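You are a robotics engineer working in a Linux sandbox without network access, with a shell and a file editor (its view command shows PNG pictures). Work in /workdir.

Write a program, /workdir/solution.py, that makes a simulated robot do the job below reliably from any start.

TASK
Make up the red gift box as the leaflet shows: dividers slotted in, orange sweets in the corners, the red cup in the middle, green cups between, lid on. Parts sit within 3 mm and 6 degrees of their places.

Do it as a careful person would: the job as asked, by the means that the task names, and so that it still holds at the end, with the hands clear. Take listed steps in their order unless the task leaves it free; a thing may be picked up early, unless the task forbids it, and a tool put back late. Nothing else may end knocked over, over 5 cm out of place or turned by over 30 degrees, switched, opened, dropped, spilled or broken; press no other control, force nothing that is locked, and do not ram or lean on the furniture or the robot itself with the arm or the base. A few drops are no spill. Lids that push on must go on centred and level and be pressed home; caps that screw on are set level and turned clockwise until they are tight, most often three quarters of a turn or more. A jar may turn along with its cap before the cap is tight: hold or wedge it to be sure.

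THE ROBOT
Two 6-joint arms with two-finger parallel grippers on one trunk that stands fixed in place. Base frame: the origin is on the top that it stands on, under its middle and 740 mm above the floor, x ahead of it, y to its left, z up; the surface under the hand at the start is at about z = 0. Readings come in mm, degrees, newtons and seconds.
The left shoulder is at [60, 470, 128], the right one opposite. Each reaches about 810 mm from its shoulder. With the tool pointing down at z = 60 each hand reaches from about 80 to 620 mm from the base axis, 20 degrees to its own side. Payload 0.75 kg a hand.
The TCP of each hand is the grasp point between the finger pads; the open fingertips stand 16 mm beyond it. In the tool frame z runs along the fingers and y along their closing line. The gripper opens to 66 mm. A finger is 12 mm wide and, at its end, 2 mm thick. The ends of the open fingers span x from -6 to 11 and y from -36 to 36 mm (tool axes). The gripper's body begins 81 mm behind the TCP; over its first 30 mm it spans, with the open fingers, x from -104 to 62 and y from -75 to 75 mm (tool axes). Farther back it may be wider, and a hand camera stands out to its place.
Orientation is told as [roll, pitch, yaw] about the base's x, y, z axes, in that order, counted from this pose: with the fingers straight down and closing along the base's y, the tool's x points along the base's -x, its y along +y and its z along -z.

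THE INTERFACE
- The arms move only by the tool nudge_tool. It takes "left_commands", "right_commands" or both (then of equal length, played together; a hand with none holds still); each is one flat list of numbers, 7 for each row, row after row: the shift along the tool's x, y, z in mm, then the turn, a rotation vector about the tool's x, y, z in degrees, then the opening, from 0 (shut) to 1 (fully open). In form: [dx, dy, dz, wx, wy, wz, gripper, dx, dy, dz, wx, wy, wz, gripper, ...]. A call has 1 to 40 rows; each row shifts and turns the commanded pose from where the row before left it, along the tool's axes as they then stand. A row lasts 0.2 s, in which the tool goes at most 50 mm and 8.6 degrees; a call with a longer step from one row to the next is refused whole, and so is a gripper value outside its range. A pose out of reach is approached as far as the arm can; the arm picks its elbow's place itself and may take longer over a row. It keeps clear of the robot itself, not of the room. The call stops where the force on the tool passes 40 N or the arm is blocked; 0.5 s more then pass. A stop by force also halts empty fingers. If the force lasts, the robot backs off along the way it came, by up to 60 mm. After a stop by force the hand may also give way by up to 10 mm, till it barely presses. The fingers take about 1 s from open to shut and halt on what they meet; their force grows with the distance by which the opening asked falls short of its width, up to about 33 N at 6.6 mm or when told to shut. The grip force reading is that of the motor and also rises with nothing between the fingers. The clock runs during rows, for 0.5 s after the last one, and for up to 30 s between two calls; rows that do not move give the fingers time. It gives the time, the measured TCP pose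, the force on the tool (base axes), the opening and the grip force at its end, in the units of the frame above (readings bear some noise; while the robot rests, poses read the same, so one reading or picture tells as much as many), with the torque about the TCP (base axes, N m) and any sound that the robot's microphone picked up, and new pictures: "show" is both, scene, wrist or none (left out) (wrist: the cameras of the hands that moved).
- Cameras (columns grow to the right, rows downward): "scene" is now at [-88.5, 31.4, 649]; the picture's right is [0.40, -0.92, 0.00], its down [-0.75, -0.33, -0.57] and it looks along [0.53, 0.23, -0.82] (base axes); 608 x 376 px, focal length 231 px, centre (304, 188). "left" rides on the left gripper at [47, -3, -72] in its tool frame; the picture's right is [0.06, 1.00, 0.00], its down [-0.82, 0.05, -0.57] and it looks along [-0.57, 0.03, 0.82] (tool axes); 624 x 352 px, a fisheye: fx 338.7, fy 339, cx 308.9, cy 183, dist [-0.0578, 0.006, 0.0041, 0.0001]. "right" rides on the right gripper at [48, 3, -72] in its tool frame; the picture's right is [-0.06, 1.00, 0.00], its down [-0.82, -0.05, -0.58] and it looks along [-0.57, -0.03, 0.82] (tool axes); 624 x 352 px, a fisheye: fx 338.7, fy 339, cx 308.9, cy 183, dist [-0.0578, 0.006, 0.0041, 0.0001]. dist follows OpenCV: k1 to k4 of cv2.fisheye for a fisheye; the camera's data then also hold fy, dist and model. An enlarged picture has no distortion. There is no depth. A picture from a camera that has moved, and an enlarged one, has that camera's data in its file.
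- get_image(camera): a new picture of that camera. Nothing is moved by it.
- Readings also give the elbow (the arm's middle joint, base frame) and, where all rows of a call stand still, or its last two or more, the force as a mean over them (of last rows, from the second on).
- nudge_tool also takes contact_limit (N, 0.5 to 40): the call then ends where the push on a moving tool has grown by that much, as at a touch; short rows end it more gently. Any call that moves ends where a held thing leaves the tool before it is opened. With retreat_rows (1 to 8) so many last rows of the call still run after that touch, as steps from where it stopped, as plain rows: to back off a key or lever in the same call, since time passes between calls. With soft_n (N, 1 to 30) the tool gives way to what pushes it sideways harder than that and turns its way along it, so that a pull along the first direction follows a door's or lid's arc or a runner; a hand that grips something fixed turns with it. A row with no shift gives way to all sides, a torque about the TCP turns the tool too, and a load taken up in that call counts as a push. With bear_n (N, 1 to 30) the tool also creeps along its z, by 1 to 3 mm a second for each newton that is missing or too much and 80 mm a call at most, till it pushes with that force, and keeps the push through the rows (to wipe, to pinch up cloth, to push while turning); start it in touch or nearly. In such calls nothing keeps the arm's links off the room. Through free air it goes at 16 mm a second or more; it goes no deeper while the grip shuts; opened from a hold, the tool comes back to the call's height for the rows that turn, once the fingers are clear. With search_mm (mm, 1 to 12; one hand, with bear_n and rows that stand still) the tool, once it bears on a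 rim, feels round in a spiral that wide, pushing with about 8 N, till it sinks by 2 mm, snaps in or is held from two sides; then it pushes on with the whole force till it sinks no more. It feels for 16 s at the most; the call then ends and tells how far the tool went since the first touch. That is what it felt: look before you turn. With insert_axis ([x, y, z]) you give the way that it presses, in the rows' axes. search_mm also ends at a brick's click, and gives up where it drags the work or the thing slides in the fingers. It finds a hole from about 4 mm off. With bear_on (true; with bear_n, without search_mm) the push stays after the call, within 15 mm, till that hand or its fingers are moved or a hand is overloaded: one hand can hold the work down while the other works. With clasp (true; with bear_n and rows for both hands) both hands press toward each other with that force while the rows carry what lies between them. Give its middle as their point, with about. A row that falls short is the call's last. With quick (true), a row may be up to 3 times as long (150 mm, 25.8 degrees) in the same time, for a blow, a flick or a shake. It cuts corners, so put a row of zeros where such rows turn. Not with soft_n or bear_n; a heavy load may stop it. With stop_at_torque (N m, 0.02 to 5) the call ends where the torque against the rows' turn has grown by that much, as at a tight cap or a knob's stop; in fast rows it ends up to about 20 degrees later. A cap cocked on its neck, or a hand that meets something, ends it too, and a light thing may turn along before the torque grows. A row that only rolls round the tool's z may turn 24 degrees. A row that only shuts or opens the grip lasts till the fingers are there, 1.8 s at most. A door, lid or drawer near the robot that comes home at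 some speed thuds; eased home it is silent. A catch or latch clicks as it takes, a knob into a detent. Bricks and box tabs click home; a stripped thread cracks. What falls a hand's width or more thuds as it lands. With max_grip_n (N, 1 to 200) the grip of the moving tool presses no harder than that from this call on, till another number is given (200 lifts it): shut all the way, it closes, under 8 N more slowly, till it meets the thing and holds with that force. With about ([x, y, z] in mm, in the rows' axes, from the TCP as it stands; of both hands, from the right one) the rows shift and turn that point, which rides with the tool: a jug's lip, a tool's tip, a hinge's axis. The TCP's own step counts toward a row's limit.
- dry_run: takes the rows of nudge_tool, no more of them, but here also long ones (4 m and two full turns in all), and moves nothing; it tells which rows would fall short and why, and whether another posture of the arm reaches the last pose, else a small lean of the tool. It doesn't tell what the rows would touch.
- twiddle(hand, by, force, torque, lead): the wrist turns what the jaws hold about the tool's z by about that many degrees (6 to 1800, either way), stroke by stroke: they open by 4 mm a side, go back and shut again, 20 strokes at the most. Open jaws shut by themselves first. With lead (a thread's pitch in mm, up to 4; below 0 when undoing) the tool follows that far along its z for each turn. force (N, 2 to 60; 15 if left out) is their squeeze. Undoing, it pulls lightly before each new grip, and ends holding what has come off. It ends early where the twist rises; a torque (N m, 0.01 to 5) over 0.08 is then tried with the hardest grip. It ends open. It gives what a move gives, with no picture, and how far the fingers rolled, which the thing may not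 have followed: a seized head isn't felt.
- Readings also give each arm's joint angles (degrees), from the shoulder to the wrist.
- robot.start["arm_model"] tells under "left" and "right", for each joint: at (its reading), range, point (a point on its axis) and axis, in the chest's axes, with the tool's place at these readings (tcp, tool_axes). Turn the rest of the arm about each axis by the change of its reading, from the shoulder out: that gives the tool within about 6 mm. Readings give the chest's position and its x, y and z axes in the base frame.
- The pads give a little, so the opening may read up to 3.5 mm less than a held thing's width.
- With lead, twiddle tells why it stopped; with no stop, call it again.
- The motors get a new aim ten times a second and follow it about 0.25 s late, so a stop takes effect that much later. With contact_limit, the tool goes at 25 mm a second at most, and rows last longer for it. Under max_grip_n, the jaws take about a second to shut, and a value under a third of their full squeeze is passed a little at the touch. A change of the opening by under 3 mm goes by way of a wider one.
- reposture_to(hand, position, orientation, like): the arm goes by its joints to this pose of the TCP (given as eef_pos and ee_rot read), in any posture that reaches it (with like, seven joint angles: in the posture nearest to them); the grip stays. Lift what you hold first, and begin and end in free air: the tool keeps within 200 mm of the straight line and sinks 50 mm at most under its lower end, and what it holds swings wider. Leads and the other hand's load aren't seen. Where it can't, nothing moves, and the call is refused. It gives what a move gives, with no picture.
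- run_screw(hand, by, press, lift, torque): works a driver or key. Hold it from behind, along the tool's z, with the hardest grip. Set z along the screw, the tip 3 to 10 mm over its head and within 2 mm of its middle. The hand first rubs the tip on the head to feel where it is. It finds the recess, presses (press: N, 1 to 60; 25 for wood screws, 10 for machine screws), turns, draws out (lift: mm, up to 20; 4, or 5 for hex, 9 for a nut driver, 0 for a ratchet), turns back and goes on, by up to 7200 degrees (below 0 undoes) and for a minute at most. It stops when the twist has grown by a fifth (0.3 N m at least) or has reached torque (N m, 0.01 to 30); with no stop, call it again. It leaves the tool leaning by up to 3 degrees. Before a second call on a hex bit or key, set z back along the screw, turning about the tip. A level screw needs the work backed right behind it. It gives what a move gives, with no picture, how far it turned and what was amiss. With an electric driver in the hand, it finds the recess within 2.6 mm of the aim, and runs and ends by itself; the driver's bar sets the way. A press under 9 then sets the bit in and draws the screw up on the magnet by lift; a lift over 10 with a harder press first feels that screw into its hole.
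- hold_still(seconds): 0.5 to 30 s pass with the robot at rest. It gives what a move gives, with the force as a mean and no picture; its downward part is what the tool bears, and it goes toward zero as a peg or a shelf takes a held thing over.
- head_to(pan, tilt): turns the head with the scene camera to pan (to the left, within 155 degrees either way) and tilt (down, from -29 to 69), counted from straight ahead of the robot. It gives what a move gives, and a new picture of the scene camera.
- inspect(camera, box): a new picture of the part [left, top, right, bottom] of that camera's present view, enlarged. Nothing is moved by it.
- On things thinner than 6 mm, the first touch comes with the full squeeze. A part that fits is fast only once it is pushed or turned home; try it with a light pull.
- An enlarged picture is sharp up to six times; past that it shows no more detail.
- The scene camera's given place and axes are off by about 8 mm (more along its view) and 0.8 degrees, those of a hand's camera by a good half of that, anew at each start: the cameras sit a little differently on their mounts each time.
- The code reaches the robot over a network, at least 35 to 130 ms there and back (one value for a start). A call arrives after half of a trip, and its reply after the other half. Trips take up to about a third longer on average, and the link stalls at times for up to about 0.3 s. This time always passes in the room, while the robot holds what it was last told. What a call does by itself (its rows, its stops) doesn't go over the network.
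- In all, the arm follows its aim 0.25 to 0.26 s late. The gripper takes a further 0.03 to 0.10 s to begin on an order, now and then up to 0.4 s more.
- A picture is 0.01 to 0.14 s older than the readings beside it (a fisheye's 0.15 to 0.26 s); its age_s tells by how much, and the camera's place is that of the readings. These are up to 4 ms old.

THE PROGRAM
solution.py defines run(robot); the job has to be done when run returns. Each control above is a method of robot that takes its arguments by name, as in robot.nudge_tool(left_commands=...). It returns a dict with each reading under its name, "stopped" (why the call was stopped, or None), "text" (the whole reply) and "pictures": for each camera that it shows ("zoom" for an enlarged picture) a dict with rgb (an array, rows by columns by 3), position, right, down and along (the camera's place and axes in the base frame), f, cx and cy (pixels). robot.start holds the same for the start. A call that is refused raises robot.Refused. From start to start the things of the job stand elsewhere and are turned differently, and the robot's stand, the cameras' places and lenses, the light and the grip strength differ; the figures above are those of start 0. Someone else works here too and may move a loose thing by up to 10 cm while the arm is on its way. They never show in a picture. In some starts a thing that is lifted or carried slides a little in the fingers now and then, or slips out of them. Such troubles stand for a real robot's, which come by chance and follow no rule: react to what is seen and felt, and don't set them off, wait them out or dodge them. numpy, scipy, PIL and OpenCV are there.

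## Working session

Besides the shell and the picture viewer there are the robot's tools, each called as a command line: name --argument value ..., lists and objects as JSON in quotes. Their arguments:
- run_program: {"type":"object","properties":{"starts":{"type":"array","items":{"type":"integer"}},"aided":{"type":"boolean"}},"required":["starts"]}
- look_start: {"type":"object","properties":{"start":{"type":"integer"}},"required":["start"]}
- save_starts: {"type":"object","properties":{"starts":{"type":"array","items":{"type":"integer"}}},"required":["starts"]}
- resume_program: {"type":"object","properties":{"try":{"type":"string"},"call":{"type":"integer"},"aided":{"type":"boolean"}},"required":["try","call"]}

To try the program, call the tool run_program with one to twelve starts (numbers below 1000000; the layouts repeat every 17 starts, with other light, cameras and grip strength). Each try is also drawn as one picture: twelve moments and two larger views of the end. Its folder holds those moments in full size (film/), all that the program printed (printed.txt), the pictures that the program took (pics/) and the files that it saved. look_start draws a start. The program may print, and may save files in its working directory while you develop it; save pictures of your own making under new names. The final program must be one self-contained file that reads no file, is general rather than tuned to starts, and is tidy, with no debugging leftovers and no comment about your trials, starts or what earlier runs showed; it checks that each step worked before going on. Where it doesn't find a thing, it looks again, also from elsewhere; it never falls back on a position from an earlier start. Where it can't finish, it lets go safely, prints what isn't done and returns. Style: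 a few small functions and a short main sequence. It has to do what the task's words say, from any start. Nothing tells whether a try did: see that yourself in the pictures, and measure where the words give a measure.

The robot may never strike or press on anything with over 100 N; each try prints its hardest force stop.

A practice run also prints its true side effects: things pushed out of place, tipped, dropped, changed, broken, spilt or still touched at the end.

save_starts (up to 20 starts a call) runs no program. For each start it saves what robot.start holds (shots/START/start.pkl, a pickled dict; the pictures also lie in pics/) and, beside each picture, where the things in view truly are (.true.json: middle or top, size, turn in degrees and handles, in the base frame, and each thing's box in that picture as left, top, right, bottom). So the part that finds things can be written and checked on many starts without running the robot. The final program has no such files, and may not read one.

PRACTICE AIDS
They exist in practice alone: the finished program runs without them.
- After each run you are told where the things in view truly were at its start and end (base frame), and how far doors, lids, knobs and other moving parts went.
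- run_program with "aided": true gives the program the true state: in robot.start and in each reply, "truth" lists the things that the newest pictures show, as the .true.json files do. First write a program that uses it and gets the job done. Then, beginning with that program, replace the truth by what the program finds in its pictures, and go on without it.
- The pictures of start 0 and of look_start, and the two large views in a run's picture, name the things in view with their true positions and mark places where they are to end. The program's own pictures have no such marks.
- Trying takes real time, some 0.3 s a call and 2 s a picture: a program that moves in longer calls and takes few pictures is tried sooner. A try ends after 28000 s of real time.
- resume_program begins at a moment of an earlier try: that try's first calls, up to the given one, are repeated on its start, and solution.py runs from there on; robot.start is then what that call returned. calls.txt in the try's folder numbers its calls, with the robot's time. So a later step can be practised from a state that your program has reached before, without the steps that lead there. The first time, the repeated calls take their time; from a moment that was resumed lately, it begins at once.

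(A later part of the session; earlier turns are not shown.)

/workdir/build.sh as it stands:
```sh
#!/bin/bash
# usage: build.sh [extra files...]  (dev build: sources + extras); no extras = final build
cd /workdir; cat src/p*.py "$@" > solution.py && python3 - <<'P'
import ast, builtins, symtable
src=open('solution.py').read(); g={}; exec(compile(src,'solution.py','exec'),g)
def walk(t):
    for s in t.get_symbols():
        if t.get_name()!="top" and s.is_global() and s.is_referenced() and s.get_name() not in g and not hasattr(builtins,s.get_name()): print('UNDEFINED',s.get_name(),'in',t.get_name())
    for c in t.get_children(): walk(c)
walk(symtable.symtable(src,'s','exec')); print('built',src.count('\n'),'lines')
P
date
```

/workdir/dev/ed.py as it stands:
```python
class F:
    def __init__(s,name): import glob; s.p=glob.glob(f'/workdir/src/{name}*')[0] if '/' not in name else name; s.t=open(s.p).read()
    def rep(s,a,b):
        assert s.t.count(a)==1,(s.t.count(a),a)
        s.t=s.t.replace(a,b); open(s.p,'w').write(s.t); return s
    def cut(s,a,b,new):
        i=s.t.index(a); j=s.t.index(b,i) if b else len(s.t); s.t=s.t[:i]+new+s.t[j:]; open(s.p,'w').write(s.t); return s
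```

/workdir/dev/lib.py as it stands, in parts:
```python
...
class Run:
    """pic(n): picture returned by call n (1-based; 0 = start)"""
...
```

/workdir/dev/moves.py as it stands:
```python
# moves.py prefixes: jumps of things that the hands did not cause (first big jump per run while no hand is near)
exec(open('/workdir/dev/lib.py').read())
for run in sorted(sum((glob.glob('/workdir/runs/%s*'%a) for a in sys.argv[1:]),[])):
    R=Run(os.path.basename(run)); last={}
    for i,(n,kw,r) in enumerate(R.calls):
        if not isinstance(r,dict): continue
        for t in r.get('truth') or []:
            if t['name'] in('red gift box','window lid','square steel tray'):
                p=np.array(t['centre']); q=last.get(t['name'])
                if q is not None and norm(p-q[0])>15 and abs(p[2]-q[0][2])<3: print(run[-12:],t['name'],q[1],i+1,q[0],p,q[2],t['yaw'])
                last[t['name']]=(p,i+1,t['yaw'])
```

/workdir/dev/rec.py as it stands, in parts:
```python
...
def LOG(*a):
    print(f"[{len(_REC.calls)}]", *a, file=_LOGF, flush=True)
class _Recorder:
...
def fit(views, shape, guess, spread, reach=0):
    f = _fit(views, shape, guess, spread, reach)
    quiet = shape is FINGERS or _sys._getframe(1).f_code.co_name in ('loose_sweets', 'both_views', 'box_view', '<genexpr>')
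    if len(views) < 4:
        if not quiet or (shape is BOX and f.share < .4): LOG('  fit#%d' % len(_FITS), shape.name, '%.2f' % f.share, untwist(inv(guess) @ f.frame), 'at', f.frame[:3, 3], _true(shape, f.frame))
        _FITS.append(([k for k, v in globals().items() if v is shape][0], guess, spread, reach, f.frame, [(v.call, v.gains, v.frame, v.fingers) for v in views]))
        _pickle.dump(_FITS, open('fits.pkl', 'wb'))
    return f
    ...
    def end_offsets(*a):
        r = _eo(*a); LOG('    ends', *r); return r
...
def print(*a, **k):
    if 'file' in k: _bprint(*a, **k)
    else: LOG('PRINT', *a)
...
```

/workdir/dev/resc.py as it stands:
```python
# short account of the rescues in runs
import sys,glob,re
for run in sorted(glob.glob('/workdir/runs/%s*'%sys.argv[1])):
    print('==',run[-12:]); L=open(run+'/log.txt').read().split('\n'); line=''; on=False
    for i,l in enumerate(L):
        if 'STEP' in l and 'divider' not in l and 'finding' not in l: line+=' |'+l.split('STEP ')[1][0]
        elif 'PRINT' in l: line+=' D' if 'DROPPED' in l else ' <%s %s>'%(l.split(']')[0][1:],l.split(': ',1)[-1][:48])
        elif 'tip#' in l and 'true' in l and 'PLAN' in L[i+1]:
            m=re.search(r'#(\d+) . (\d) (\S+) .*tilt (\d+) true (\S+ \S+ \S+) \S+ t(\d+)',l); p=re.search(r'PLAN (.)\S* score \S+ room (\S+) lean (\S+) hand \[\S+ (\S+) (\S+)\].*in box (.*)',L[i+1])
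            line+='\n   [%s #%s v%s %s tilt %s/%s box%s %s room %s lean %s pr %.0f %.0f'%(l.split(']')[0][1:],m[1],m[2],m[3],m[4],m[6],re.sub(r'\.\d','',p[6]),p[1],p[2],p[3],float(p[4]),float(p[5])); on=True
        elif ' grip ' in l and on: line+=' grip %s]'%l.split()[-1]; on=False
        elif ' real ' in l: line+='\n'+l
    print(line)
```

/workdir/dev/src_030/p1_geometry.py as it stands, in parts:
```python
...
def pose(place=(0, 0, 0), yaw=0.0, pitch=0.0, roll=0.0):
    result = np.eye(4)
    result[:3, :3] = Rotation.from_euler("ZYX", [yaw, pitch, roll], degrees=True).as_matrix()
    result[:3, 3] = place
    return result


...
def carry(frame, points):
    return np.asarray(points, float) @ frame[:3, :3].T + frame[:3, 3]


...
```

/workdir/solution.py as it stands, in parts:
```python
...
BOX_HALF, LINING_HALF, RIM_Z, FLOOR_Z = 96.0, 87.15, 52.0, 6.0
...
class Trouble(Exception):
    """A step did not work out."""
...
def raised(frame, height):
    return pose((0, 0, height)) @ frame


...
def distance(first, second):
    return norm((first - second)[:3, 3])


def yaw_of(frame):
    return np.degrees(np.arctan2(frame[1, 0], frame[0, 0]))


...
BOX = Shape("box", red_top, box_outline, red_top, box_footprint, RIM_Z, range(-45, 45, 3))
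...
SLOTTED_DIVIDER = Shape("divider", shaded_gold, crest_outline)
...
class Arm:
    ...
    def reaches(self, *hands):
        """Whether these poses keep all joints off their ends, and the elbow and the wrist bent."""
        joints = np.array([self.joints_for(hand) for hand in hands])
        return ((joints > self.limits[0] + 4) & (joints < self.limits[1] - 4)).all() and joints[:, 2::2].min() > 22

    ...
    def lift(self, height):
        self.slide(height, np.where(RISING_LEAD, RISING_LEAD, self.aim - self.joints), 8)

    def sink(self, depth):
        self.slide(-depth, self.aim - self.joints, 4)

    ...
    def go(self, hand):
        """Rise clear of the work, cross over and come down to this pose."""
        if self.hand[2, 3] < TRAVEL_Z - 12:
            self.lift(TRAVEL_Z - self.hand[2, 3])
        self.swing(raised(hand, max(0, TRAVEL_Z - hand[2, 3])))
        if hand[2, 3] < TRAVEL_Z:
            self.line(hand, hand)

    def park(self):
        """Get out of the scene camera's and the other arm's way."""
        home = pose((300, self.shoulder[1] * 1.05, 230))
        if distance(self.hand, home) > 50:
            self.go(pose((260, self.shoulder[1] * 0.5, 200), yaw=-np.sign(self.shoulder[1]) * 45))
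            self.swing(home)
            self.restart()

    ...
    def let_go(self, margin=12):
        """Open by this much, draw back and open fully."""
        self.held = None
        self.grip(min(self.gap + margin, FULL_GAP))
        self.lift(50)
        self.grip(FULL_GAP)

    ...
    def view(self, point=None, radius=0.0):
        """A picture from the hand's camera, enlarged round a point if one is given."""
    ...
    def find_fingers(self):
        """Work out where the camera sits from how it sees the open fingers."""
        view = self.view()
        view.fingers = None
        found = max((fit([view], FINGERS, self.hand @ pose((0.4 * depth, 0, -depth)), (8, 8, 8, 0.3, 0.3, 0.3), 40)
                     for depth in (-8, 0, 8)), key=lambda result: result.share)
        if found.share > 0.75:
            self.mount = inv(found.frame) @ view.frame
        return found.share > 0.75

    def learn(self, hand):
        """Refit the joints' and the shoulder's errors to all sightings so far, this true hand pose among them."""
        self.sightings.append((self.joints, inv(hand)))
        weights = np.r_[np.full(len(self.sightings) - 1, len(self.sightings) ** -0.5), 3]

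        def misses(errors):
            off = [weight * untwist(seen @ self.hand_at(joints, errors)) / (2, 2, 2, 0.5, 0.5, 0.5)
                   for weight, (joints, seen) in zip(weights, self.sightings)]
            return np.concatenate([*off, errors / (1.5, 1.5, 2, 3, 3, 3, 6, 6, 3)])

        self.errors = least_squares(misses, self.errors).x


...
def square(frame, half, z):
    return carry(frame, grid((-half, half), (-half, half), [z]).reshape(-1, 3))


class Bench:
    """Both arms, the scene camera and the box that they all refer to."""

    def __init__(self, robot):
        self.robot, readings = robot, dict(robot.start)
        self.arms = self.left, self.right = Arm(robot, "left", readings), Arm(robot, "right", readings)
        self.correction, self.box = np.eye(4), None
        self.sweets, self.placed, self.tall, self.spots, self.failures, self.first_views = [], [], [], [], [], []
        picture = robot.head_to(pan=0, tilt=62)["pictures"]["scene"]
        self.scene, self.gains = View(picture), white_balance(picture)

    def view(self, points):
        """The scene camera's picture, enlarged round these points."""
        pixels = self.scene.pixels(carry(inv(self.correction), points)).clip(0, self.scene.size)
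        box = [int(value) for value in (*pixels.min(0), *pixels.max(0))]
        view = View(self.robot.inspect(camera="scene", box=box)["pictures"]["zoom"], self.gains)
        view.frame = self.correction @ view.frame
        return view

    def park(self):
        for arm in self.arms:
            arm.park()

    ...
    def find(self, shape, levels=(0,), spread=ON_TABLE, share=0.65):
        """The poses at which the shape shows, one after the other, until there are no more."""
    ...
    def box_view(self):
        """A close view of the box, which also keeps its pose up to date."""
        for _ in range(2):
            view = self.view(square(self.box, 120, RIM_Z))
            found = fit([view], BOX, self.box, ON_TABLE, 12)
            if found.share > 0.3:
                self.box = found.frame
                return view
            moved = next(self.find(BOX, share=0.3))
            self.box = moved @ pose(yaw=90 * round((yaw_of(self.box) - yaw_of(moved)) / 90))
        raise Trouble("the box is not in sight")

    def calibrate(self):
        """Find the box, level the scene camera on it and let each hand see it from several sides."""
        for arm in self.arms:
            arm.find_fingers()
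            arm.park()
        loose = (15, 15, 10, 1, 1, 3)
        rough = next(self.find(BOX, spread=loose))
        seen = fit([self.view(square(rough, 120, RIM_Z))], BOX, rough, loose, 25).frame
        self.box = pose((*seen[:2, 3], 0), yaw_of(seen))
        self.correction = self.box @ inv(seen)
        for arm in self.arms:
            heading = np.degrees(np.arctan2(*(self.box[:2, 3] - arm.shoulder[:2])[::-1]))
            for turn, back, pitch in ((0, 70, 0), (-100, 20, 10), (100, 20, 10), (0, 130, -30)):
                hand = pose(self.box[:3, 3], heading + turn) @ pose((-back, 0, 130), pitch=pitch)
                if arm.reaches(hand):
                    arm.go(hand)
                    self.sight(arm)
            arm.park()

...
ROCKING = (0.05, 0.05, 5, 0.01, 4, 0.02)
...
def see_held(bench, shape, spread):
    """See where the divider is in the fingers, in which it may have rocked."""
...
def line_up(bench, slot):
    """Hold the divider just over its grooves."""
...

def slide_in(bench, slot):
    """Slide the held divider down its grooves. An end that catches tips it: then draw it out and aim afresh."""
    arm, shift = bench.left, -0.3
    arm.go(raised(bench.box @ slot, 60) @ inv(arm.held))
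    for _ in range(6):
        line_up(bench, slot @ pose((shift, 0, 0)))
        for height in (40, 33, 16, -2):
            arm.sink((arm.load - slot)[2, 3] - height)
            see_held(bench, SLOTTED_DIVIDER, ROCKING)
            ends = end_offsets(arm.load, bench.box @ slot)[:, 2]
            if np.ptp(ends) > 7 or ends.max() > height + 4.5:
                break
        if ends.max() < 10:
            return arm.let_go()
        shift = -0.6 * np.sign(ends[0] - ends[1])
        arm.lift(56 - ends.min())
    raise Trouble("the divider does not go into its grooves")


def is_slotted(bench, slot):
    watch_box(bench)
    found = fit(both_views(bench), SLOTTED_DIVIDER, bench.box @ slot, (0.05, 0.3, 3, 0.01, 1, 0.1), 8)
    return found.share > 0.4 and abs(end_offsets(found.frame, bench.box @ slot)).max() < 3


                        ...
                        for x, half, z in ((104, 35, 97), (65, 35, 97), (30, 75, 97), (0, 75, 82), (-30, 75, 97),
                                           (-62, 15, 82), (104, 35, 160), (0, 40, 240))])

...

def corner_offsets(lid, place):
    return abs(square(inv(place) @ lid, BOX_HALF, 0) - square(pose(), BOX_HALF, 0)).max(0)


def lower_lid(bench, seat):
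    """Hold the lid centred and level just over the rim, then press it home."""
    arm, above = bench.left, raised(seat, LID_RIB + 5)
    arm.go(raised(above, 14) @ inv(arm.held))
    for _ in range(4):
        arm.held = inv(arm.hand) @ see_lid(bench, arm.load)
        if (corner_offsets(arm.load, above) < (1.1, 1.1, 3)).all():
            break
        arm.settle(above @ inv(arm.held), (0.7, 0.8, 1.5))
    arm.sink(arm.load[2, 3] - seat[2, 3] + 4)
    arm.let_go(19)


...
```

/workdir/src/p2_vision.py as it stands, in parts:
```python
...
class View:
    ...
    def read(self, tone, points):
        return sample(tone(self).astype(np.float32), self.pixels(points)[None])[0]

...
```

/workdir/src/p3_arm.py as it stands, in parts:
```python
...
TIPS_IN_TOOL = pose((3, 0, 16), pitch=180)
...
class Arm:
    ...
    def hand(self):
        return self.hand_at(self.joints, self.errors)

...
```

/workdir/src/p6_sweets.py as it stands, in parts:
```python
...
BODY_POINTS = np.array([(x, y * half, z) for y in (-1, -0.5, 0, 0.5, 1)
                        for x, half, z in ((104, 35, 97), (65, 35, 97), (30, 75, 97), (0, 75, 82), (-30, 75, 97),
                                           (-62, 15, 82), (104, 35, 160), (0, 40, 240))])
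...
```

```bash
cd /workdir && python - <<'E'
exec(open('/workdir/dev/lib.py').read())
R=Run('031_start226')
r=R.calls[409][2]
tool=pose(r['right_eef_pos'],*r['right_ee_rot'][::-1])@pose(pitch=180); hand=tool@TIPS_IN_TOOL
print(hand[:3,3]); print(carry(hand,BODY_POINTS[[0,1,2,16,17,18,32,33,34]]))
for n in (409,410,411,413): print([(t['name'][-8:],t['centre'],t['yaw'],t['tilt']) for t in R.calls[n-1][2]['truth'] if 'box' in t['name'] or 'tray' in t['name'] or 'laddu' in t['name']])
E
```

```text
[  93.1 -187.    48.8]
[[ 233.2 -144.3   44.6]
 [ 209.5 -159.    71.9]
 [ 208.7 -206.5   95.7]
 [ 215.3 -114.2   45.3]
 [ 191.6 -128.9   72.6]
 [ 170.4 -142.1   97.1]
 [ 197.4  -84.1   45.9]
 [ 173.7  -98.8   73.2]
 [ 132.   -77.6   98.5]]
[('gift box', [323.0, -12.0, 26.0], -90.0, 0), ('ge laddu', [94.0, -67.0, 19.0], -121.0, 0), ('ge laddu', [240.0, -237.0, 23.0], 137.0, 0), ('ge laddu', [499.0, -392.0, 19.0], 146.0, 0), ('ge laddu', [111.0, 79.0, 19.0], 63.0, 0)]
[('gift box', [323.0, -12.0, 26.0], -90.0, 0), ('ge laddu', [94.0, -67.0, 19.0], -121.0, 0), ('ge laddu', [240.0, -237.0, 23.0], 137.0, 0), ('ge laddu', [499.0, -392.0, 19.0], 146.0, 0), ('ge laddu', [111.0, 79.0, 19.0], 63.0, 0)]
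[('gift box', [326.0, -9.0, 26.0], -90.0, 0), ('ge laddu', [94.0, -67.0, 19.0], -121.0, 0), ('ge laddu', [240.0, -237.0, 23.0], 137.0, 0), ('ge laddu', [499.0, -392.0, 19.0], 146.0, 0), ('ge laddu', [111.0, 79.0, 19.0], 63.0, 0)]
[('gift box', [326.0, -9.0, 26.0], -90.0, 0), ('ge laddu', [94.0, -67.0, 19.0], -121.0, 0), ('ge laddu', [240.0, -237.0, 23.0], 137.0, 0), ('ge laddu', [499.0, -392.0, 19.0], 146.0, 0), ('ge laddu', [111.0, 79.0, 19.0], 63.0, 0)]
```

View /workdir/runs/031_start226/film/06_552s.png

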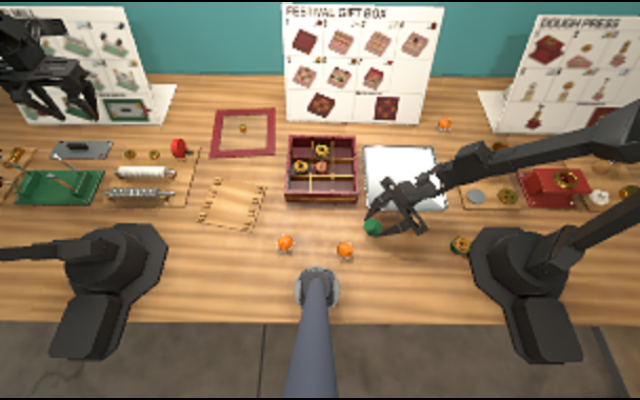

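```bash
cd /workdir && python - <<'E'
exec(open('dev/ed.py').read())
F('p6').rep('''                                           (-62, 15, 82), (104, 35, 160), (0, 40, 240))])''','''                                           (-62, 15, 82), (104, 35, 115), (104, 35, 135), (104, 35, 160), (0, 40, 240))])''')
F('p3').rep('''        self.sightings.append((self.joints, inv(hand)))
''','''        if self.sightings and distance(hand, self.hand) > 20:
            raise Trouble("the box is no longer where it was")
        self.sightings.append((self.joints, inv(hand)))
''').rep('''            self.mount = inv(found.frame) @ view.frame
        return found.share > 0.75
''','''            self.mount = inv(found.frame) @ view.frame
''')
F('p4').cut('    def calibrate(self):',None,'''    def level_on_box(self):
        """Find the box and set the scene camera right by it, since its rim is level and of known height."""
        loose = (15, 15, 10, 1, 1, 3)
        rough = next(self.find(BOX, spread=loose))
        seen = fit([self.view(square(rough, 120, RIM_Z))], BOX, rough, loose, 25).frame
        self.box = pose((*seen[:2, 3], 0), yaw_of(seen))
        self.correction = self.box @ inv(seen) @ self.correction

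    def sight(self, arm):
        """Tell the arm where its hand truly is, from how its camera sees the box."""
        found = fit([arm.view()], BOX, self.box, (20, 20, 15, 4, 4, 4), 25 if arm.sightings else 60)
        if found.share > 0.55:
            arm.learn(self.box @ inv(found.frame) @ arm.hand)

    def circle_box(self, arm):
        """Let the hand see the box from several sides."""
        heading = np.degrees(np.arctan2(*(self.box[:2, 3] - arm.shoulder[:2])[::-1]))
        for turn, back, pitch in ((0, 70, 0), (-100, 20, 10), (100, 20, 10), (0, 130, -30)):
            hand = pose(self.box[:3, 3], heading + turn) @ pose((-back, 0, 130), pitch=pitch)
            if arm.reaches(hand):
                arm.go(hand)
                self.sight(arm)
        arm.park()
        if not arm.sightings:
            raise Trouble(f"the {arm.side} hand does not see the box")

    def calibrate(self):
        """Tie the scene camera and both hands to the box, which has to stand still meanwhile."""
        for arm in self.arms:
            arm.errors, arm.sightings = np.zeros(9), []
            arm.find_fingers()
            arm.park()
        self.level_on_box()
        at_first = self.box
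        for arm in self.arms:
            self.circle_box(arm)
        self.box_view()
        if corner_offsets(self.box, at_first).max() > 2:
            raise Trouble("the box is no longer where it was")
''').rep('''

class Bench:''','''

def corner_offsets(frame, place):
    """How far the corners of the box or the lid are at most from where they would be at this place."""
    return abs(square(inv(place) @ frame, BOX_HALF, 0) - square(pose(), BOX_HALF, 0)).max(0)


class Bench:''')
F('p7').cut('def corner_offsets(','def lower_lid','')
F('p5').rep('''    if found.share > 0.3:
        aside.frame = bench.box @ inv(found.frame) @ aside.frame
''','''    if found.share < 0.3:
        raise Trouble("the right hand does not see the box")
    aside.frame = bench.box @ inv(found.frame) @ aside.frame
''').cut('def slide_in(','def is_slotted','''def slide_down(bench, slot):
    """Lower the divider in stages for as long as both ends follow, and tell how far they then are from home."""
    arm = bench.left
    for height in (40, 33, 16, -2):
        arm.sink((arm.load - slot)[2, 3] - height)
        see_held(bench, SLOTTED_DIVIDER, ROCKING)
        ends = norm(end_offsets(arm.load, bench.box @ slot), axis=1)
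        if np.ptp(ends) > 7 or ends.max() > height + 4.5:
            break
    return ends


def slide_in(bench, slot):
    """Slide the held divider down its grooves. If an end catches, draw it out and aim afresh."""
    arm, shift = bench.left, -0.3
    arm.go(raised(bench.box @ slot, 60) @ inv(arm.held))
    for _ in range(6):
        line_up(bench, slot @ pose((shift, 0, 0)))
        ends = slide_down(bench, slot)
        if ends.max() < 10:
            return arm.let_go()
        shift = -0.6 * np.sign(ends[0] - ends[1])
        arm.lift(56 - end_offsets(arm.load, bench.box @ slot)[:, 2].min())
    raise Trouble("the divider does not go into its grooves")


''')
E
cat > dev/x_shift.py <<'E'


_sight = Bench.sight; _n = [0]
def _sight2(s, arm):
    _sight(s, arm); LOG('sight', arm.side, len(arm.sightings))
Bench.sight = _sight2
E
./build.sh dev/rec.py; grep -n "box is no\|corner_offsets" solution.py
```

```text
built 1565 lines
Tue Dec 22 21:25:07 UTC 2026
786:            raise Trouble("the box is no longer where it was")
807:def corner_offsets(frame, place):
869:        raise Trouble("the box is not in sight")
908:        if corner_offsets(self.box, at_first).max() > 2:
909:            raise Trouble("the box is no longer where it was")
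1406:        if (corner_offsets(arm.load, above) < (1.1, 1.1, 3)).all():
1421:    if norm((lid - seat)[:2, 3]) > 2.2 or corner_offsets(lid, seat)[2] > 3:
```

run_program --starts '[224,230,231,232,233,234,235,236,237,227,238,241]' --aided true

```text
start 224: the program ran to its end; ended at 829 s after 645 calls; force stops 0; side effects: none; picture: runs/032_start224/film.png
truly, at the start (base frame, mm): red gift box middle [325.0, -9.0, 26.0], turned -89.0 degrees; gold divider middle [211.0, 236.0, 22.0], turned -94.0 degrees; gold divider middle [247.0, 233.0, 22.0], turned -94.0 degrees; gold divider middle [283.0, 231.0, 22.0], turned -94.0 degrees; gold divider middle [319.0, 228.0, 22.0], turned -94.0 degrees; orange laddu middle [119.0, -24.0, 19.0], turned -166.0 degrees; orange laddu middle [285.0, -201.0, 23.0], turned 38.0 degrees; orange laddu middle [122.0, -208.0, 19.0], turned 150.0 degrees; orange laddu middle [150.0, -109.0, 19.0], turned 94.0 degrees; cup of fried rings middle [79.0, -310.0, 16.0], turned 37.0 degrees; cup of fried rings middle [281.0, -283.0, 20.0], turned -30.0 degrees; cup of fried rings middle [383.0, -175.0, 20.0], turned 11.0 degrees; cup of fried rings middle [382.0, -248.0, 20.0], turned 58.0 degrees; cup of fried coils middle [466.0, -400.0, 16.0], turned 130.0 degrees; window lid middle [519.0, 205.0, 17.0], turned -91.0 degrees; brass barrel middle [335.0, -465.0, 57.0], turned -90.0 degrees
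truly, at the end (base frame, mm): red gift box middle [324.0, -11.0, 26.0], turned -89.0 degrees; gold divider middle [354.0, -10.0, 20.0], turned -89.0 degrees; gold divider middle [295.0, -11.0, 20.0], turned -89.0 degrees; gold divider middle [324.0, -41.0, 20.0], turned 1.0 degrees; gold divider middle [324.0, 18.0, 20.0], turned 1.0 degrees; orange laddu middle [267.0, -71.0, 25.0], turned 174.0 degrees; orange laddu middle [383.0, 48.0, 25.0], turned -135.0 degrees; orange laddu middle [265.0, 47.0, 25.0], turned 60.0 degrees; orange laddu middle [383.0, -69.0, 25.0], turned 155.0 degrees; cup of fried rings middle [325.0, -70.0, 22.0], turned 38.0 degrees; cup of fried rings middle [265.0, -12.0, 22.0], turned -173.0 degrees; cup of fried rings middle [385.0, -11.0, 22.0], turned 148.0 degrees; cup of fried rings middle [323.0, 48.0, 22.0], turned -105.0 degrees; cup of fried coils middle [324.0, -11.0, 22.0], turned 145.0 degrees; window lid middle [324.0, -10.0, 63.0], turned -89.0 degrees; brass barrel middle [335.0, -465.0, 57.0], turned -90.0 degrees

start 230: the program ran to its end; ended at 745 s after 582 calls; force stops 0; side effects: none; picture: runs/032_start230/film.png
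truly, at the start (base frame, mm): 
truly, at the end (base frame, mm): red gift box middle [261.0, 4.0, 26.0], turned -96.0 degrees; gold divider middle [232.0, 7.0, 20.0], turned -96.0 degrees; gold divider middle [290.0, 1.0, 20.0], turned -96.0 degrees; gold divider middle [264.0, 34.0, 20.0], turned -6.0 degrees; gold divider middle [258.0, -25.0, 20.0], turned -6.0 degrees; orange laddu middle [326.0, 57.0, 25.0], turned -160.0 degrees; orange laddu middle [197.0, -49.0, 25.0], turned -2.0 degrees; orange laddu middle [208.0, 69.0, 25.0], turned 73.0 degrees; orange laddu middle [314.0, -61.0, 25.0], turned 106.0 degrees; cup of fried rings middle [320.0, -1.0, 22.0], turned -18.0 degrees; cup of fried rings middle [268.0, 63.0, 22.0], turned -160.0 degrees; cup of fried rings middle [203.0, 9.0, 22.0], turned -24.0 degrees; cup of fried rings middle [255.0, -54.0, 22.0], turned -34.0 degrees; cup of fried coils middle [262.0, 4.0, 22.0], turned 84.0 degrees; window lid middle [262.0, 4.0, 63.0], turned -96.0 degrees; brass barrel middle [335.0, -465.0, 57.0], turned -90.0 degrees

start 231: the program ran to its end; ended at 758 s after 595 calls; force stops 0; side effects: none; picture: runs/032_start231/film.png
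truly, at the start (base frame, mm): red gift box middle [323.0, -10.0, 26.0], turned -87.0 degrees; gold divider middle [178.0, 231.0, 22.0], turned -82.0 degrees; gold divider middle [213.0, 235.0, 22.0], turned -82.0 degrees; gold divider middle [249.0, 240.0, 22.0], turned -82.0 degrees; gold divider middle [285.0, 245.0, 22.0], turned -82.0 degrees; orange laddu middle [240.0, -164.0, 23.0], turned 90.0 degrees; orange laddu middle [133.0, -74.0, 19.0], turned 94.0 degrees; orange laddu middle [70.0, -213.0, 19.0], turned 4.0 degrees; orange laddu middle [313.0, -164.0, 23.0], turned -129.0 degrees; cup of fried rings middle [249.0, -282.0, 20.0], turned -4.0 degrees; cup of fried rings middle [145.0, -284.0, 16.0], turned -170.0 degrees; cup of fried rings middle [386.0, -164.0, 20.0], turned 12.0 degrees; cup of fried rings middle [386.0, -237.0, 20.0], turned 59.0 degrees; cup of fried coils middle [435.0, -371.0, 16.0], turned -92.0 degrees; window lid middle [465.0, 225.0, 17.0], turned -90.0 degrees; square steel tray middle [313.0, -237.0, 6.0], turned -90.0 degrees
truly, at the end (base frame, mm): red gift box middle [321.0, -12.0, 26.0], turned -86.0 degrees; gold divider middle [350.0, -10.0, 20.0], turned -86.0 degrees; gold divider middle [292.0, -14.0, 20.0], turned -86.0 degrees; gold divider middle [323.0, -41.0, 20.0], turned 4.0 degrees; gold divider middle [319.0, 17.0, 20.0], turned 4.0 degrees; orange laddu middle [383.0, -65.0, 25.0], turned 11.0 degrees; orange laddu middle [375.0, 52.0, 25.0], turned -100.0 degrees; orange laddu middle [267.0, -75.0, 25.0], turned 34.0 degrees; orange laddu middle [258.0, 43.0, 25.0], turned 126.0 degrees; cup of fried rings middle [316.0, 47.0, 22.0], turned 152.0 degrees; cup of fried rings middle [380.0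, -7.0, 22.0], turned -8.0 degrees; cup of fried rings middle [262.0, -15.0, 22.0], turned 136.0 degrees; cup of fried rings middle [325.0, -71.0, 22.0], turned 18.0 degrees; cup of fried coils middle [321.0, -11.0, 22.0], turned -60.0 degrees; window lid middle [322.0, -12.0, 63.0], turned -86.0 degrees; brass barrel middle [335.0, -465.0, 57.0], turned -90.0 degrees

start 232: the program ran to its end; ended at 863 s after 667 calls; force stops 0; side effects: none; picture: runs/032_start232/film.png
truly, at the start (base frame, mm): red gift box middle [274.0, 58.0, 26.0], turned -91.0 degrees; gold divider middle [140.0, 275.0, 22.0], turned -92.0 degrees; gold divider middle [176.0, 274.0, 22.0], turned -92.0 degrees; gold divider middle [212.0, 273.0, 22.0], turned -92.0 degrees; gold divider middle [248.0, 272.0, 22.0], turned -92.0 degrees; orange laddu middle [352.0, -190.0, 23.0], turned -77.0 degrees; orange laddu middle [52.0, 80.0, 19.0], turned -69.0 degrees; orange laddu middle [201.0, -254.0, 23.0], turned -178.0 degrees; orange laddu middle [126.0, -180.0, 19.0], turned 108.0 degrees; cup of fried rings middle [355.0, -110.0, 20.0], turned 105.0 degrees; cup of fried rings middle [277.0, -197.0, 20.0], turned -156.0 degrees; cup of fried rings middle [-7.0, -136.0, 16.0], turned 173.0 degrees; cup of fried rings middle [388.0, -357.0, 16.0], turned -134.0 degrees; cup of fried coils middle [347.0, -259.0, 20.0], turned 104.0 degrees; window lid middle [430.0, 286.0, 17.0], turned -87.0 degrees; brass barrel middle [285.0, -415.0, 57.0], turned -90.0 degrees
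truly, at the end (base frame, mm): red gift box middle [277.0, 56.0, 26.0], turned -91.0 degrees; gold divider middle [306.0, 55.0, 20.0], turned -91.0 degrees; gold divider middle [247.0, 57.0, 20.0], turned -91.0 degrees; gold divider middle [277.0, 85.0, 20.0], turned -1.0 degrees; gold divider middle [276.0, 27.0, 20.0], turned -1.0 degrees; orange laddu middle [334.0, -4.0, 25.0], turned -42.0 degrees; orange laddu middle [218.0, -2.0, 25.0], turned -34.0 degrees; orange laddu middle [337.0, 114.0, 25.0], turned -8.0 degrees; orange laddu middle [219.0, 116.0, 25.0], turned 1.0 degrees; cup of fried rings middle [278.0, 114.0, 22.0], turned -136.0 degrees; cup of fried rings middle [336.0, 55.0, 22.0], turned -33.0 degrees; cup of fried rings middle [218.0, 57.0, 22.0], turned 128.0 degrees; cup of fried rings middle [276.0, -5.0, 22.0], turned -104.0 degrees; cup of fried coils middle [276.0, 56.0, 22.0], turned -27.0 degrees; window lid middle [277.0, 56.0, 63.0], turned -91.0 degrees; brass barrel middle [285.0, -415.0, 57.0], turned -90.0 degrees

start 233: the program ran to its end; ended at 810 s after 624 calls; force stops 0; side effects: none; picture: runs/032_start233/film.png
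truly, at the start (base frame, mm): 
truly, at the end (base frame, mm): red gift box middle [316.0, 8.0, 26.0], turned 93.0 degrees; gold divider middle [345.0, 9.0, 20.0], turned -87.0 degrees; gold divider middle [286.0, 7.0, 20.0], turned -87.0 degrees; gold divider middle [314.0, 37.0, 20.0], turned 3.0 degrees; gold divider middle [317.0, -22.0, 20.0], turned 3.0 degrees; orange laddu middle [378.0, -48.0, 25.0], turned -16.0 degrees; orange laddu middle [371.0, 69.0, 25.0], turned -55.0 degrees; orange laddu middle [260.0, -53.0, 25.0], turned -56.0 degrees; orange laddu middle [256.0, 63.0, 25.0], turned 114.0 degrees; cup of fried rings middle [257.0, 4.0, 22.0], turned -129.0 degrees; cup of fried rings middle [375.0, 11.0, 22.0], turned -81.0 degrees; cup of fried rings middle [319.0, -51.0, 22.0], turned 141.0 degrees; cup of fried rings middle [313.0, 67.0, 22.0], turned 174.0 degrees; cup of fried coils middle [316.0, 8.0, 22.0], turned -115.0 degrees; window lid middle [316.0, 8.0, 63.0], turned -87.0 degrees; brass barrel middle [335.0, -465.0, 57.0], turned -90.0 degrees

start 234: the program ran to its end; ended at 832 s after 625 calls; force stops 0; side effects: none; picture: runs/032_start234/film.png
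truly, at the start (base frame, mm): 
truly, at the end (base frame, mm):

start 235: the program ran to its end; ended at 771 s after 609 calls; force stops 0; side effects: none; picture: runs/032_start235/film.png
truly, at the start (base frame, mm): red gift box middle [310.0, 51.0, 26.0], turned -85.0 degrees; gold divider middle [136.0, 264.0, 22.0], turned -88.0 degrees; gold divider middle [172.0, 265.0, 22.0], turned -88.0 degrees; gold divider middle [208.0, 266.0, 22.0], turned -88.0 degrees; gold divider middle [244.0, 267.0, 22.0], turned -88.0 degrees; orange laddu middle [128.0, 56.0, 19.0], turned -177.0 degrees; orange laddu middle [85.0, -84.0, 19.0], turned -104.0 degrees; orange laddu middle [88.0, -262.0, 19.0], turned 77.0 degrees; orange laddu middle [339.0, -138.0, 23.0], turned -128.0 degrees; cup of fried rings middle [340.0, -243.0, 20.0], turned -43.0 degrees; cup of fried rings middle [268.0, -198.0, 20.0], turned -61.0 degrees; cup of fried rings middle [412.0, -136.0, 20.0], turned 13.0 degrees; cup of fried rings middle [414.0, -209.0, 20.0], turned 60.0 degrees; cup of fried coils middle [415.0, -282.0, 20.0], turned 107.0 degrees; window lid middle [473.0, 285.0, 17.0], turned -95.0 degrees; square steel tray middle [341.0, -211.0, 6.0], turned -89.0 degrees
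truly, at the end (base frame, mm): red gift box middle [311.0, 47.0, 26.0], turned -85.0 degrees; gold divider middle [282.0, 44.0, 20.0], turned -85.0 degrees; gold divider middle [340.0, 49.0, 20.0], turned -85.0 degrees; gold divider middle [308.0, 76.0, 20.0], turned 5.0 degrees; gold divider middle [313.0, 17.0, 20.0], turned 4.0 degrees; orange laddu middle [364.0, 110.0, 25.0], turned 101.0 degrees; orange laddu middle [258.0, -17.0, 25.0], turned -54.0 degrees; orange laddu middle [248.0, 100.0, 25.0], turned 3.0 degrees; orange laddu middle [374.0, -8.0, 25.0], turned -56.0 degrees; cup of fried rings middle [306.0, 106.0, 22.0], turned 67.0 degrees; cup of fried rings middle [369.0, 52.0, 22.0], turned 109.0 degrees; cup of fried rings middle [315.0, -12.0, 22.0], turned 4.0 degrees; cup of fried rings middle [252.0, 42.0, 22.0], turned -116.0 degrees; cup of fried coils middle [310.0, 46.0, 22.0], turned -142.0 degrees; window lid middle [311.0, 46.0, 63.0], turned -85.0 degrees; brass barrel middle [335.0, -415.0, 57.0], turned -90.0 degrees

start 236: the program ran to its end; ended at 777 s after 587 calls; force stops 0; side effects: none; picture: runs/032_start236/film.png
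truly, at the start (base frame, mm): red gift box middle [327.0, 4.0, 26.0], turned -83.0 degrees; gold divider middle [191.0, 244.0, 22.0], turned -98.0 degrees; gold divider middle [227.0, 239.0, 22.0], turned -98.0 degrees; gold divider middle [262.0, 234.0, 22.0], turned -98.0 degrees; gold divider middle [298.0, 229.0, 22.0], turned -98.0 degrees; orange laddu middle [278.0, -166.0, 23.0], turned -123.0 degrees; orange laddu middle [111.0, -298.0, 19.0], turned -135.0 degrees; orange laddu middle [150.0, -229.0, 19.0], turned 173.0 degrees; orange laddu middle [376.0, -166.0, 23.0], turned -130.0 degrees; cup of fried rings middle [84.0, -147.0, 16.0], turned 142.0 degrees; cup of fried rings middle [284.0, -285.0, 20.0], turned -166.0 degrees; cup of fried rings middle [469.0, -405.0, 16.0], turned -88.0 degrees; cup of fried rings middle [172.0, 56.0, 16.0], turned -110.0 degrees; cup of fried coils middle [386.0, -310.0, 20.0], turned 106.0 degrees; window lid middle [488.0, 242.0, 17.0], turned -91.0 degrees; square steel tray middle [313.0, -237.0, 6.0], turned -90.0 degrees
truly, at the end (base frame, mm): red gift box middle [326.0, 4.0, 26.0], turned -82.0 degrees; gold divider middle [356.0, 7.0, 20.0], turned -82.0 degrees; gold divider middle [297.0, -1.0, 20.0], turned -82.0 degrees; gold divider middle [322.0, 32.0, 20.0], turned 8.0 degrees; gold divider middle [330.0, -26.0, 20.0], turned 8.0 degrees; orange laddu middle [392.0, -47.0, 25.0], turned -61.0 degrees; orange laddu middle [277.0, -63.0, 25.0], turned -142.0 degrees; orange laddu middle [376.0, 70.0, 25.0], turned -28.0 degrees; orange laddu middle [260.0, 55.0, 25.0], turned 104.0 degrees; cup of fried rings middle [334.0, -55.0, 22.0], turned -105.0 degrees; cup of fried rings middle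 [320.0, 63.0, 22.0], turned -7.0 degrees; cup of fried rings middle [269.0, -3.0, 22.0], turned 117.0 degrees; cup of fried rings middle [385.0, 11.0, 22.0], turned 35.0 degrees; cup of fried coils middle [326.0, 3.0, 22.0], turned 144.0 degrees; window lid middle [327.0, 3.0, 63.0], turned -82.0 degrees; brass barrel middle [335.0, -465.0, 57.0], turned -90.0 degrees

start 237: the program ran to its end; ended at 820 s after 634 calls; force stops 0; side effects: none; picture: runs/032_start237/film.png
truly, at the start (base frame, mm): red gift box middle [255.0, -5.0, 26.0], turned -90.0 degrees; gold divider middle [67.0, 227.0, 22.0], turned -104.0 degrees; gold divider middle [101.0, 218.0, 22.0], turned -104.0 degrees; gold divider middle [136.0, 209.0, 22.0], turned -104.0 degrees; gold divider middle [171.0, 200.0, 22.0], turned -104.0 degrees; orange laddu middle [400.0, 13.0, 19.0], turned -174.0 degrees; orange laddu middle [67.0, -307.0, 19.0], turned 108.0 degrees; orange laddu middle [227.0, -172.0, 23.0], turned 161.0 degrees; orange laddu middle [80.0, -167.0, 19.0], turned -149.0 degrees; cup of fried rings middle [81.0, 66.0, 16.0], turned -153.0 degrees; cup of fried rings middle [263.0, -310.0, 20.0], turned -35.0 degrees; cup of fried rings middle [316.0, -151.0, 20.0], turned 72.0 degrees; cup of fried rings middle [300.0, -243.0, 20.0], turned 168.0 degrees; cup of fried coils middle [373.0, -411.0, 16.0], turned 105.0 degrees; window lid middle [436.0, 217.0, 17.0], turned -93.0 degrees; brass barrel middle [285.0, -465.0, 57.0], turned -90.0 degrees
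truly, at the end (base frame, mm): red gift box middle [254.0, -8.0, 26.0], turned -90.0 degrees; gold divider middle [224.0, -7.0, 20.0], turned -90.0 degrees; gold divider middle [283.0, -8.0, 20.0], turned -90.0 degrees; gold divider middle [253.0, -37.0, 20.0], turned 0.0 degrees; gold divider middle [253.0, 21.0, 20.0], turned 0.0 degrees; orange laddu middle [195.0, 51.0, 25.0], turned -35.0 degrees; orange laddu middle [195.0, -66.0, 25.0], turned 79.0 degrees; orange laddu middle [312.0, 52.0, 25.0], turned -44.0 degrees; orange laddu middle [311.0, -67.0, 25.0], turned -45.0 degrees; cup of fried rings middle [253.0, -68.0, 22.0], turned -84.0 degrees; cup of fried rings middle [194.0, -7.0, 22.0], turned -65.0 degrees; cup of fried rings middle [254.0, 51.0, 22.0], turned -64.0 degrees; cup of fried rings middle [312.0, -6.0, 22.0], turned -132.0 degrees; cup of fried coils middle [253.0, -9.0, 22.0], turned 150.0 degrees; window lid middle [254.0, -8.0, 63.0], turned -90.0 degrees; brass barrel middle [285.0, -465.0, 57.0], turned -90.0 degrees

start 227: the program ran to its end; ended at 756 s after 559 calls; force stops 0; side effects: none; picture: runs/032_start227/film.png
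truly, at the start (base frame, mm): red gift box middle [344.0, -2.0, 26.0], turned -87.0 degrees; gold divider middle [213.0, 224.0, 22.0], turned -85.0 degrees; gold divider middle [249.0, 228.0, 22.0], turned -85.0 degrees; gold divider middle [285.0, 231.0, 22.0], turned -85.0 degrees; gold divider middle [321.0, 234.0, 22.0], turned -85.0 degrees; orange laddu middle [92.0, -49.0, 19.0], turned -63.0 degrees; orange laddu middle [309.0, -239.0, 23.0], turned 131.0 degrees; orange laddu middle [473.0, -412.0, 19.0], turned 11.0 degrees; orange laddu middle [45.0, -256.0, 19.0], turned 163.0 degrees; cup of fried rings middle [76.0, -133.0, 16.0], turned -133.0 degrees; cup of fried rings middle [313.0, -310.0, 20.0], turned -35.0 degrees; cup of fried rings middle [278.0, -151.0, 20.0], turned -132.0 degrees; cup of fried rings middle [386.0, -237.0, 20.0], turned 59.0 degrees; cup of fried coils middle [386.0, -310.0, 20.0], turned 106.0 degrees; window lid middle [465.0, 225.0, 17.0], turned -93.0 degrees; divider rack middle [267.0, 229.0, 9.0], turned -85.0 degrees
truly, at the end (base frame, mm): red gift box middle [344.0, -2.0, 26.0], turned -87.0 degrees; gold divider middle [374.0, -1.0, 20.0], turned -87.0 degrees; gold divider middle [315.0, -4.0, 20.0], turned -87.0 degrees; gold divider middle [346.0, -32.0, 20.0], turned 3.0 degrees; gold divider middle [343.0, 26.0, 20.0], turned 3.0 degrees; orange laddu middle [405.0, -58.0, 25.0], turned 60.0 degrees; orange laddu middle [399.0, 59.0, 25.0], turned -60.0 degrees; orange laddu middle [288.0, -64.0, 25.0], turned -62.0 degrees; orange laddu middle [283.0, 53.0, 25.0], turned 106.0 degrees; cup of fried rings middle [285.0, -6.0, 22.0], turned 138.0 degrees; cup of fried rings middle [347.0, -61.0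, 22.0], turned 28.0 degrees; cup of fried rings middle [403.0, 1.0, 22.0], turned 16.0 degrees; cup of fried rings middle [342.0, 58.0, 22.0], turned 122.0 degrees; cup of fried coils middle [345.0, -3.0, 22.0], turned 5.0 degrees; window lid middle [345.0, -3.0, 63.0], turned -87.0 degrees; brass barrel middle [335.0, -465.0, 57.0], turned -90.0 degrees

start 238: the program ran to its end; ended at 942 s after 672 calls; force stops 0; side effects: none; picture: runs/032_start238/film.png
truly, at the start (base frame, mm): red gift box middle [322.0, 109.0, 26.0], turned -93.0 degrees; gold divider middle [237.0, 340.0, 22.0], turned -88.0 degrees; gold divider middle [273.0, 341.0, 22.0], turned -88.0 degrees; gold divider middle [309.0, 343.0, 22.0], turned -88.0 degrees; gold divider middle [345.0, 344.0, 22.0], turned -88.0 degrees; orange laddu middle [272.0, -95.0, 23.0], turned -43.0 degrees; orange laddu middle [189.0, -241.0, 19.0], turned 164.0 degrees; orange laddu middle [271.0, -209.0, 23.0], turned -175.0 degrees; orange laddu middle [399.0, -49.0, 23.0], turned -144.0 degrees; cup of fried rings middle [82.0, 102.0, 16.0], turned -165.0 degrees; cup of fried rings middle [344.0, -207.0, 20.0], turned -34.0 degrees; cup of fried rings middle [413.0, -121.0, 20.0], turned 33.0 degrees; cup of fried rings middle [188.0, -117.0, 16.0], turned 165.0 degrees; cup of fried coils middle [417.0, -206.0, 20.0], turned 107.0 degrees; window lid middle [490.0, 328.0, 17.0], turned -89.0 degrees; square steel tray middle [342.0, -134.0, 6.0], turned -89.0 degrees
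truly, at the end (base frame, mm): red gift box middle [321.0, 109.0, 26.0], turned -93.0 degrees; gold divider middle [293.0, 110.0, 20.0], turned -93.0 degrees; gold divider middle [351.0, 107.0, 20.0], turned -93.0 degrees; gold divider middle [323.0, 138.0, 20.0], turned -3.0 degrees; gold divider middle [320.0, 80.0, 20.0], turned -3.0 degrees; orange laddu middle [385.0, 164.0, 25.0], turned 17.0 degrees; orange laddu middle [265.0, 170.0, 25.0], turned -176.0 degrees; orange laddu middle [260.0, 53.0, 25.0], turned -61.0 degrees; orange laddu middle [377.0, 47.0, 25.0], turned -121.0 degrees; cup of fried rings middle [324.0, 167.0, 22.0], turned 158.0 degrees; cup of fried rings middle [319.0, 50.0, 22.0], turned 23.0 degrees; cup of fried rings middle [263.0, 111.0, 22.0], turned -144.0 degrees; cup of fried rings middle [380.0, 105.0, 22.0], turned -16.0 degrees; cup of fried coils middle [322.0, 109.0, 22.0], turned 149.0 degrees; window lid middle [321.0, 108.0, 63.0], turned -93.0 degrees; red handwheel middle [380.0, 486.0, 38.0], turned -180.0 degrees

start 241: the program ran to its end; ended at 1327 s after 889 calls; force stops 0; side effects: none; picture: runs/032_start241/film.png
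truly, at the start (base frame, mm): red gift box middle [325.0, -9.0, 26.0], turned -89.0 degrees; gold divider middle [211.0, 236.0, 22.0], turned -94.0 degrees; gold divider middle [247.0, 233.0, 22.0], turned -94.0 degrees; gold divider middle [283.0, 231.0, 22.0], turned -94.0 degrees; gold divider middle [319.0, 228.0, 22.0], turned -94.0 degrees; orange laddu middle [119.0, -24.0, 19.0], turned -166.0 degrees; orange laddu middle [285.0, -201.0, 23.0], turned 38.0 degrees; orange laddu middle [122.0, -208.0, 19.0], turned 150.0 degrees; orange laddu middle [150.0, -109.0, 19.0], turned 94.0 degrees; cup of fried rings middle [79.0, -310.0, 16.0], turned 37.0 degrees; cup of fried rings middle [281.0, -283.0, 20.0], turned -30.0 degrees; cup of fried rings middle [383.0, -175.0, 20.0], turned 11.0 degrees; cup of fried rings middle [382.0, -248.0, 20.0], turned 58.0 degrees; cup of fried coils middle [466.0, -400.0, 16.0], turned 130.0 degrees; window lid middle [519.0, 205.0, 17.0], turned -91.0 degrees; brass barrel middle [335.0, -465.0, 57.0], turned -90.0 degrees
truly, at the end (base frame, mm): red gift box middle [334.0, -2.0, 26.0], turned -89.0 degrees; gold divider middle [363.0, -1.0, 20.0], turned -89.0 degrees; gold divider middle [304.0, -3.0, 20.0], turned -89.0 degrees; gold divider middle [333.0, 27.0, 20.0], turned 1.0 degrees; gold divider middle [334.0, -32.0, 20.0], turned 1.0 degrees; orange laddu middle [277.0, -63.0, 25.0], turned -141.0 degrees; orange laddu middle [390.0, 57.0, 25.0], turned -139.0 degrees; orange laddu middle [274.0, 55.0, 25.0], turned 80.0 degrees; orange laddu middle [393.0, -60.0, 25.0], turned 156.0 degrees; cup of fried rings middle [275.0, -4.0, 22.0], turned -43.0 degrees; cup of fried rings middle [332.0, 56.0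, 22.0], turned -105.0 degrees; cup of fried rings middle [392.0, -2.0, 22.0], turned 149.0 degrees; cup of fried rings middle [336.0, -62.0, 22.0], turned 107.0 degrees; cup of fried coils middle [333.0, -3.0, 22.0], turned 146.0 degrees; window lid middle [335.0, -3.0, 63.0], turned -89.0 degrees; brass barrel middle [335.0, -465.0, 57.0], turned -90.0 degrees
```

```bash
cd /workdir; python dev/score.py 032; python dev/t61.py 031 032 | tail -14; python dev/moves.py 032 | grep -v lid; python dev/resc.py 032
```

```text
032_start224 OK  div 0.7 coi 0.0 rin 2.3 lad 1.5 lid 1.1 645
     [375] green cup: the green cup does not stand where it was seen
032_start227 OK  div 1.6 coi 1.4 rin 1.5 lad 1.3 lid 1.5 559
032_start230 OK  div 0.7 coi 1.0 rin 1.3 lad 1.0 lid 1.1 582
032_start231 OK  div 0.4 coi 1.0 rin 1.1 lad 2.0 lid 1.1 595
     [490] orange sweet: stopped in row 1 (right hand): the held thing left the tool
032_start232 OK  div 0.7 coi 1.0 rin 2.0 lad 1.0 lid 0.5 667
032_start233 OK  div 0.8 coi 0.0 rin 0.9 lad 2.2 lid 0.5 624
032_start234 FAIL div 1.2 coi 0.0 rin 1.3 lad 117.7 lid 277.1 625
     [429] orange sweet: the orange sweet does not stand where it was seen
     [542] orange sweet: stopped in row 11 (right hand): the held thing left the tool
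032_start235 OK  div 0.8 coi 1.4 rin 1.2 lad 1.6 lid 1.1 609
     [415] orange sweet: the orange sweet does not stand where it was seen
032_start236 OK  div 1.4 coi 1.0 rin 2.3 lad 1.3 lid 1.5 587
032_start237 OK  div 1.1 coi 1.4 rin 2.2 lad 2.0 lid 0.5 634
032_start238 OK  div 1.6 coi 1.0 rin 1.4 lad 2.2 lid 1.1 672
032_start241 OK  div 0.7 coi 1.4 rin 1.4 lad 2.2 lid 1.5 889
     [371] green cup: stopped in row 3 (right hand): the held thing left the tool
     [411] green cup: stopped in row 8 (left hand): the held thing left the tool
     [450] green cup: stopped in row 4 (left hand): the held thing left the tool
     [625] green cup: the green cup does not stand where it was seen
95 insertions 98 tries
40 [-1.2 -0.1  1.8  2.8  5.9 34.6]
33 [-0.9  0.3  1.2  1.5  1.8  2.2]
16 [-0.7  0.4  1.3  1.4  1.5  1.9]
-2 [1.3 2.2 3.  3.3 3.7 4.5]
1 drift [ 0.1 -0.1] [0.5 0.4] y [0.1 0. ] [0.5 0.5]
2 drift [0.2 0.3] [0.5 1. ] y [0.3 0.4] [0.6 0.6]
3 drift [0.1 0.2] [0.5 0.4] y [-0.1  0.1] [0.8 0.5]
4 drift [-0.1  0.2] [0.5 0.5] y [-0.3 -0. ] [0.6 0.4]
031_start224 2 1 178 x 0.6 y [ 2.1 -4.7] [0.9 0.1] z [32 52]
031_start224 2 2 295 x 6.3 y [7.4 4.8] [1.2 3.3] z [43 43] [44 26]
031_start224 3 1 457 x -2.9 y [ 1.4 -0.1] [2.7 1.1] z [75 29]
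031_start228 3 1 176 x 0.3 y [ 0.7 -0.3] [-0.  -0.3] z [45 40]
== 032_start224
 |r |g |g <375 the green cup does not stand where it was seen> |g |g |o |o |o |o |l |h
[645] real 822 cpu 55
== 032_start227
 |r |g |g |g |g |o |o |o |o |l |h
[559] real 757 cpu 54
== 032_start230
 |r |g |g |g |g |o |o |o |o |l |h
[582] real 754 cpu 50
== 032_start231
 |r |g |g |g |g |o |o |o <490 stopped in row 1 (right hand): the held thing le> |o |l |h
[595] real 760 cpu 48
== 032_start232
 |r |g |g |g |g |o |o |o |o |l |h
[667] real 842 cpu 50
== 032_start233
 |r |g |g |g |g |o |o |o |o |l |h
[624] real 800 cpu 49
== 032_start234
 |r |g |g |g |g |o <429 the orange sweet does not stand where it was see> |o |o |o <542 stopped in row 11 (right hand): the held thing l> |l |h
[625] real 815 cpu 54
== 032_start235
 |r |g |g |g |g |o <415 the orange sweet does not stand where it was see> |o |o |o |l |h
[609] real 768 cpu 48
== 032_start236
 |r |g |g |g |g |o |o |o |o |l |h
[587] real 771 cpu 53
== 032_start237
 |r |g |g |g |g |o |o |o |o |l |h
[634] real 812 cpu 56
== 032_start238
 |r |g |g |g |g |o |o |o |o |l |h
[672] real 867 cpu 63
== 032_start241
 |r |g |g <371 stopped in row 3 (right hand): the held thing le>
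   [393 #409 v4 0.58 tilt 100/83 box[3 60 23] l room -0.0 lean 98 pr -3 -0 grip 38.5] <411 stopped in row 8 (left hand): the held thing lef>
   [433 #440 v4 0.59 tilt 92/83 box[-9 48 30] l room 3.8 lean -98 pr 3 -12 grip 42.3] <450 stopped in row 4 (left hand): the held thing lef>
   [473 #472 v4 0.56 tilt 97/83 box[-8 51 27] l room 2.3 lean -97 pr 0 -19 grip 38.4]
   [519 #506 v4 0.65 tilt 82/82 box[-8 57 24] l room 0.3 lean 79 pr -2 -18 grip 40.2]
   [562 #540 v4 0.57 tilt 91/83 box[1 65 23] l room 0.2 lean 94 pr 3 5 grip 40.5]
   [596 #575 v4 0.61 tilt 86/83 box[1 60 24] l room -0.1 lean 85 pr -1 2 grip 40.7] <625 the green cup does not stand where it was seen> |g |g |o |o |o |o |l |h
[889] real 1305 cpu 236
```

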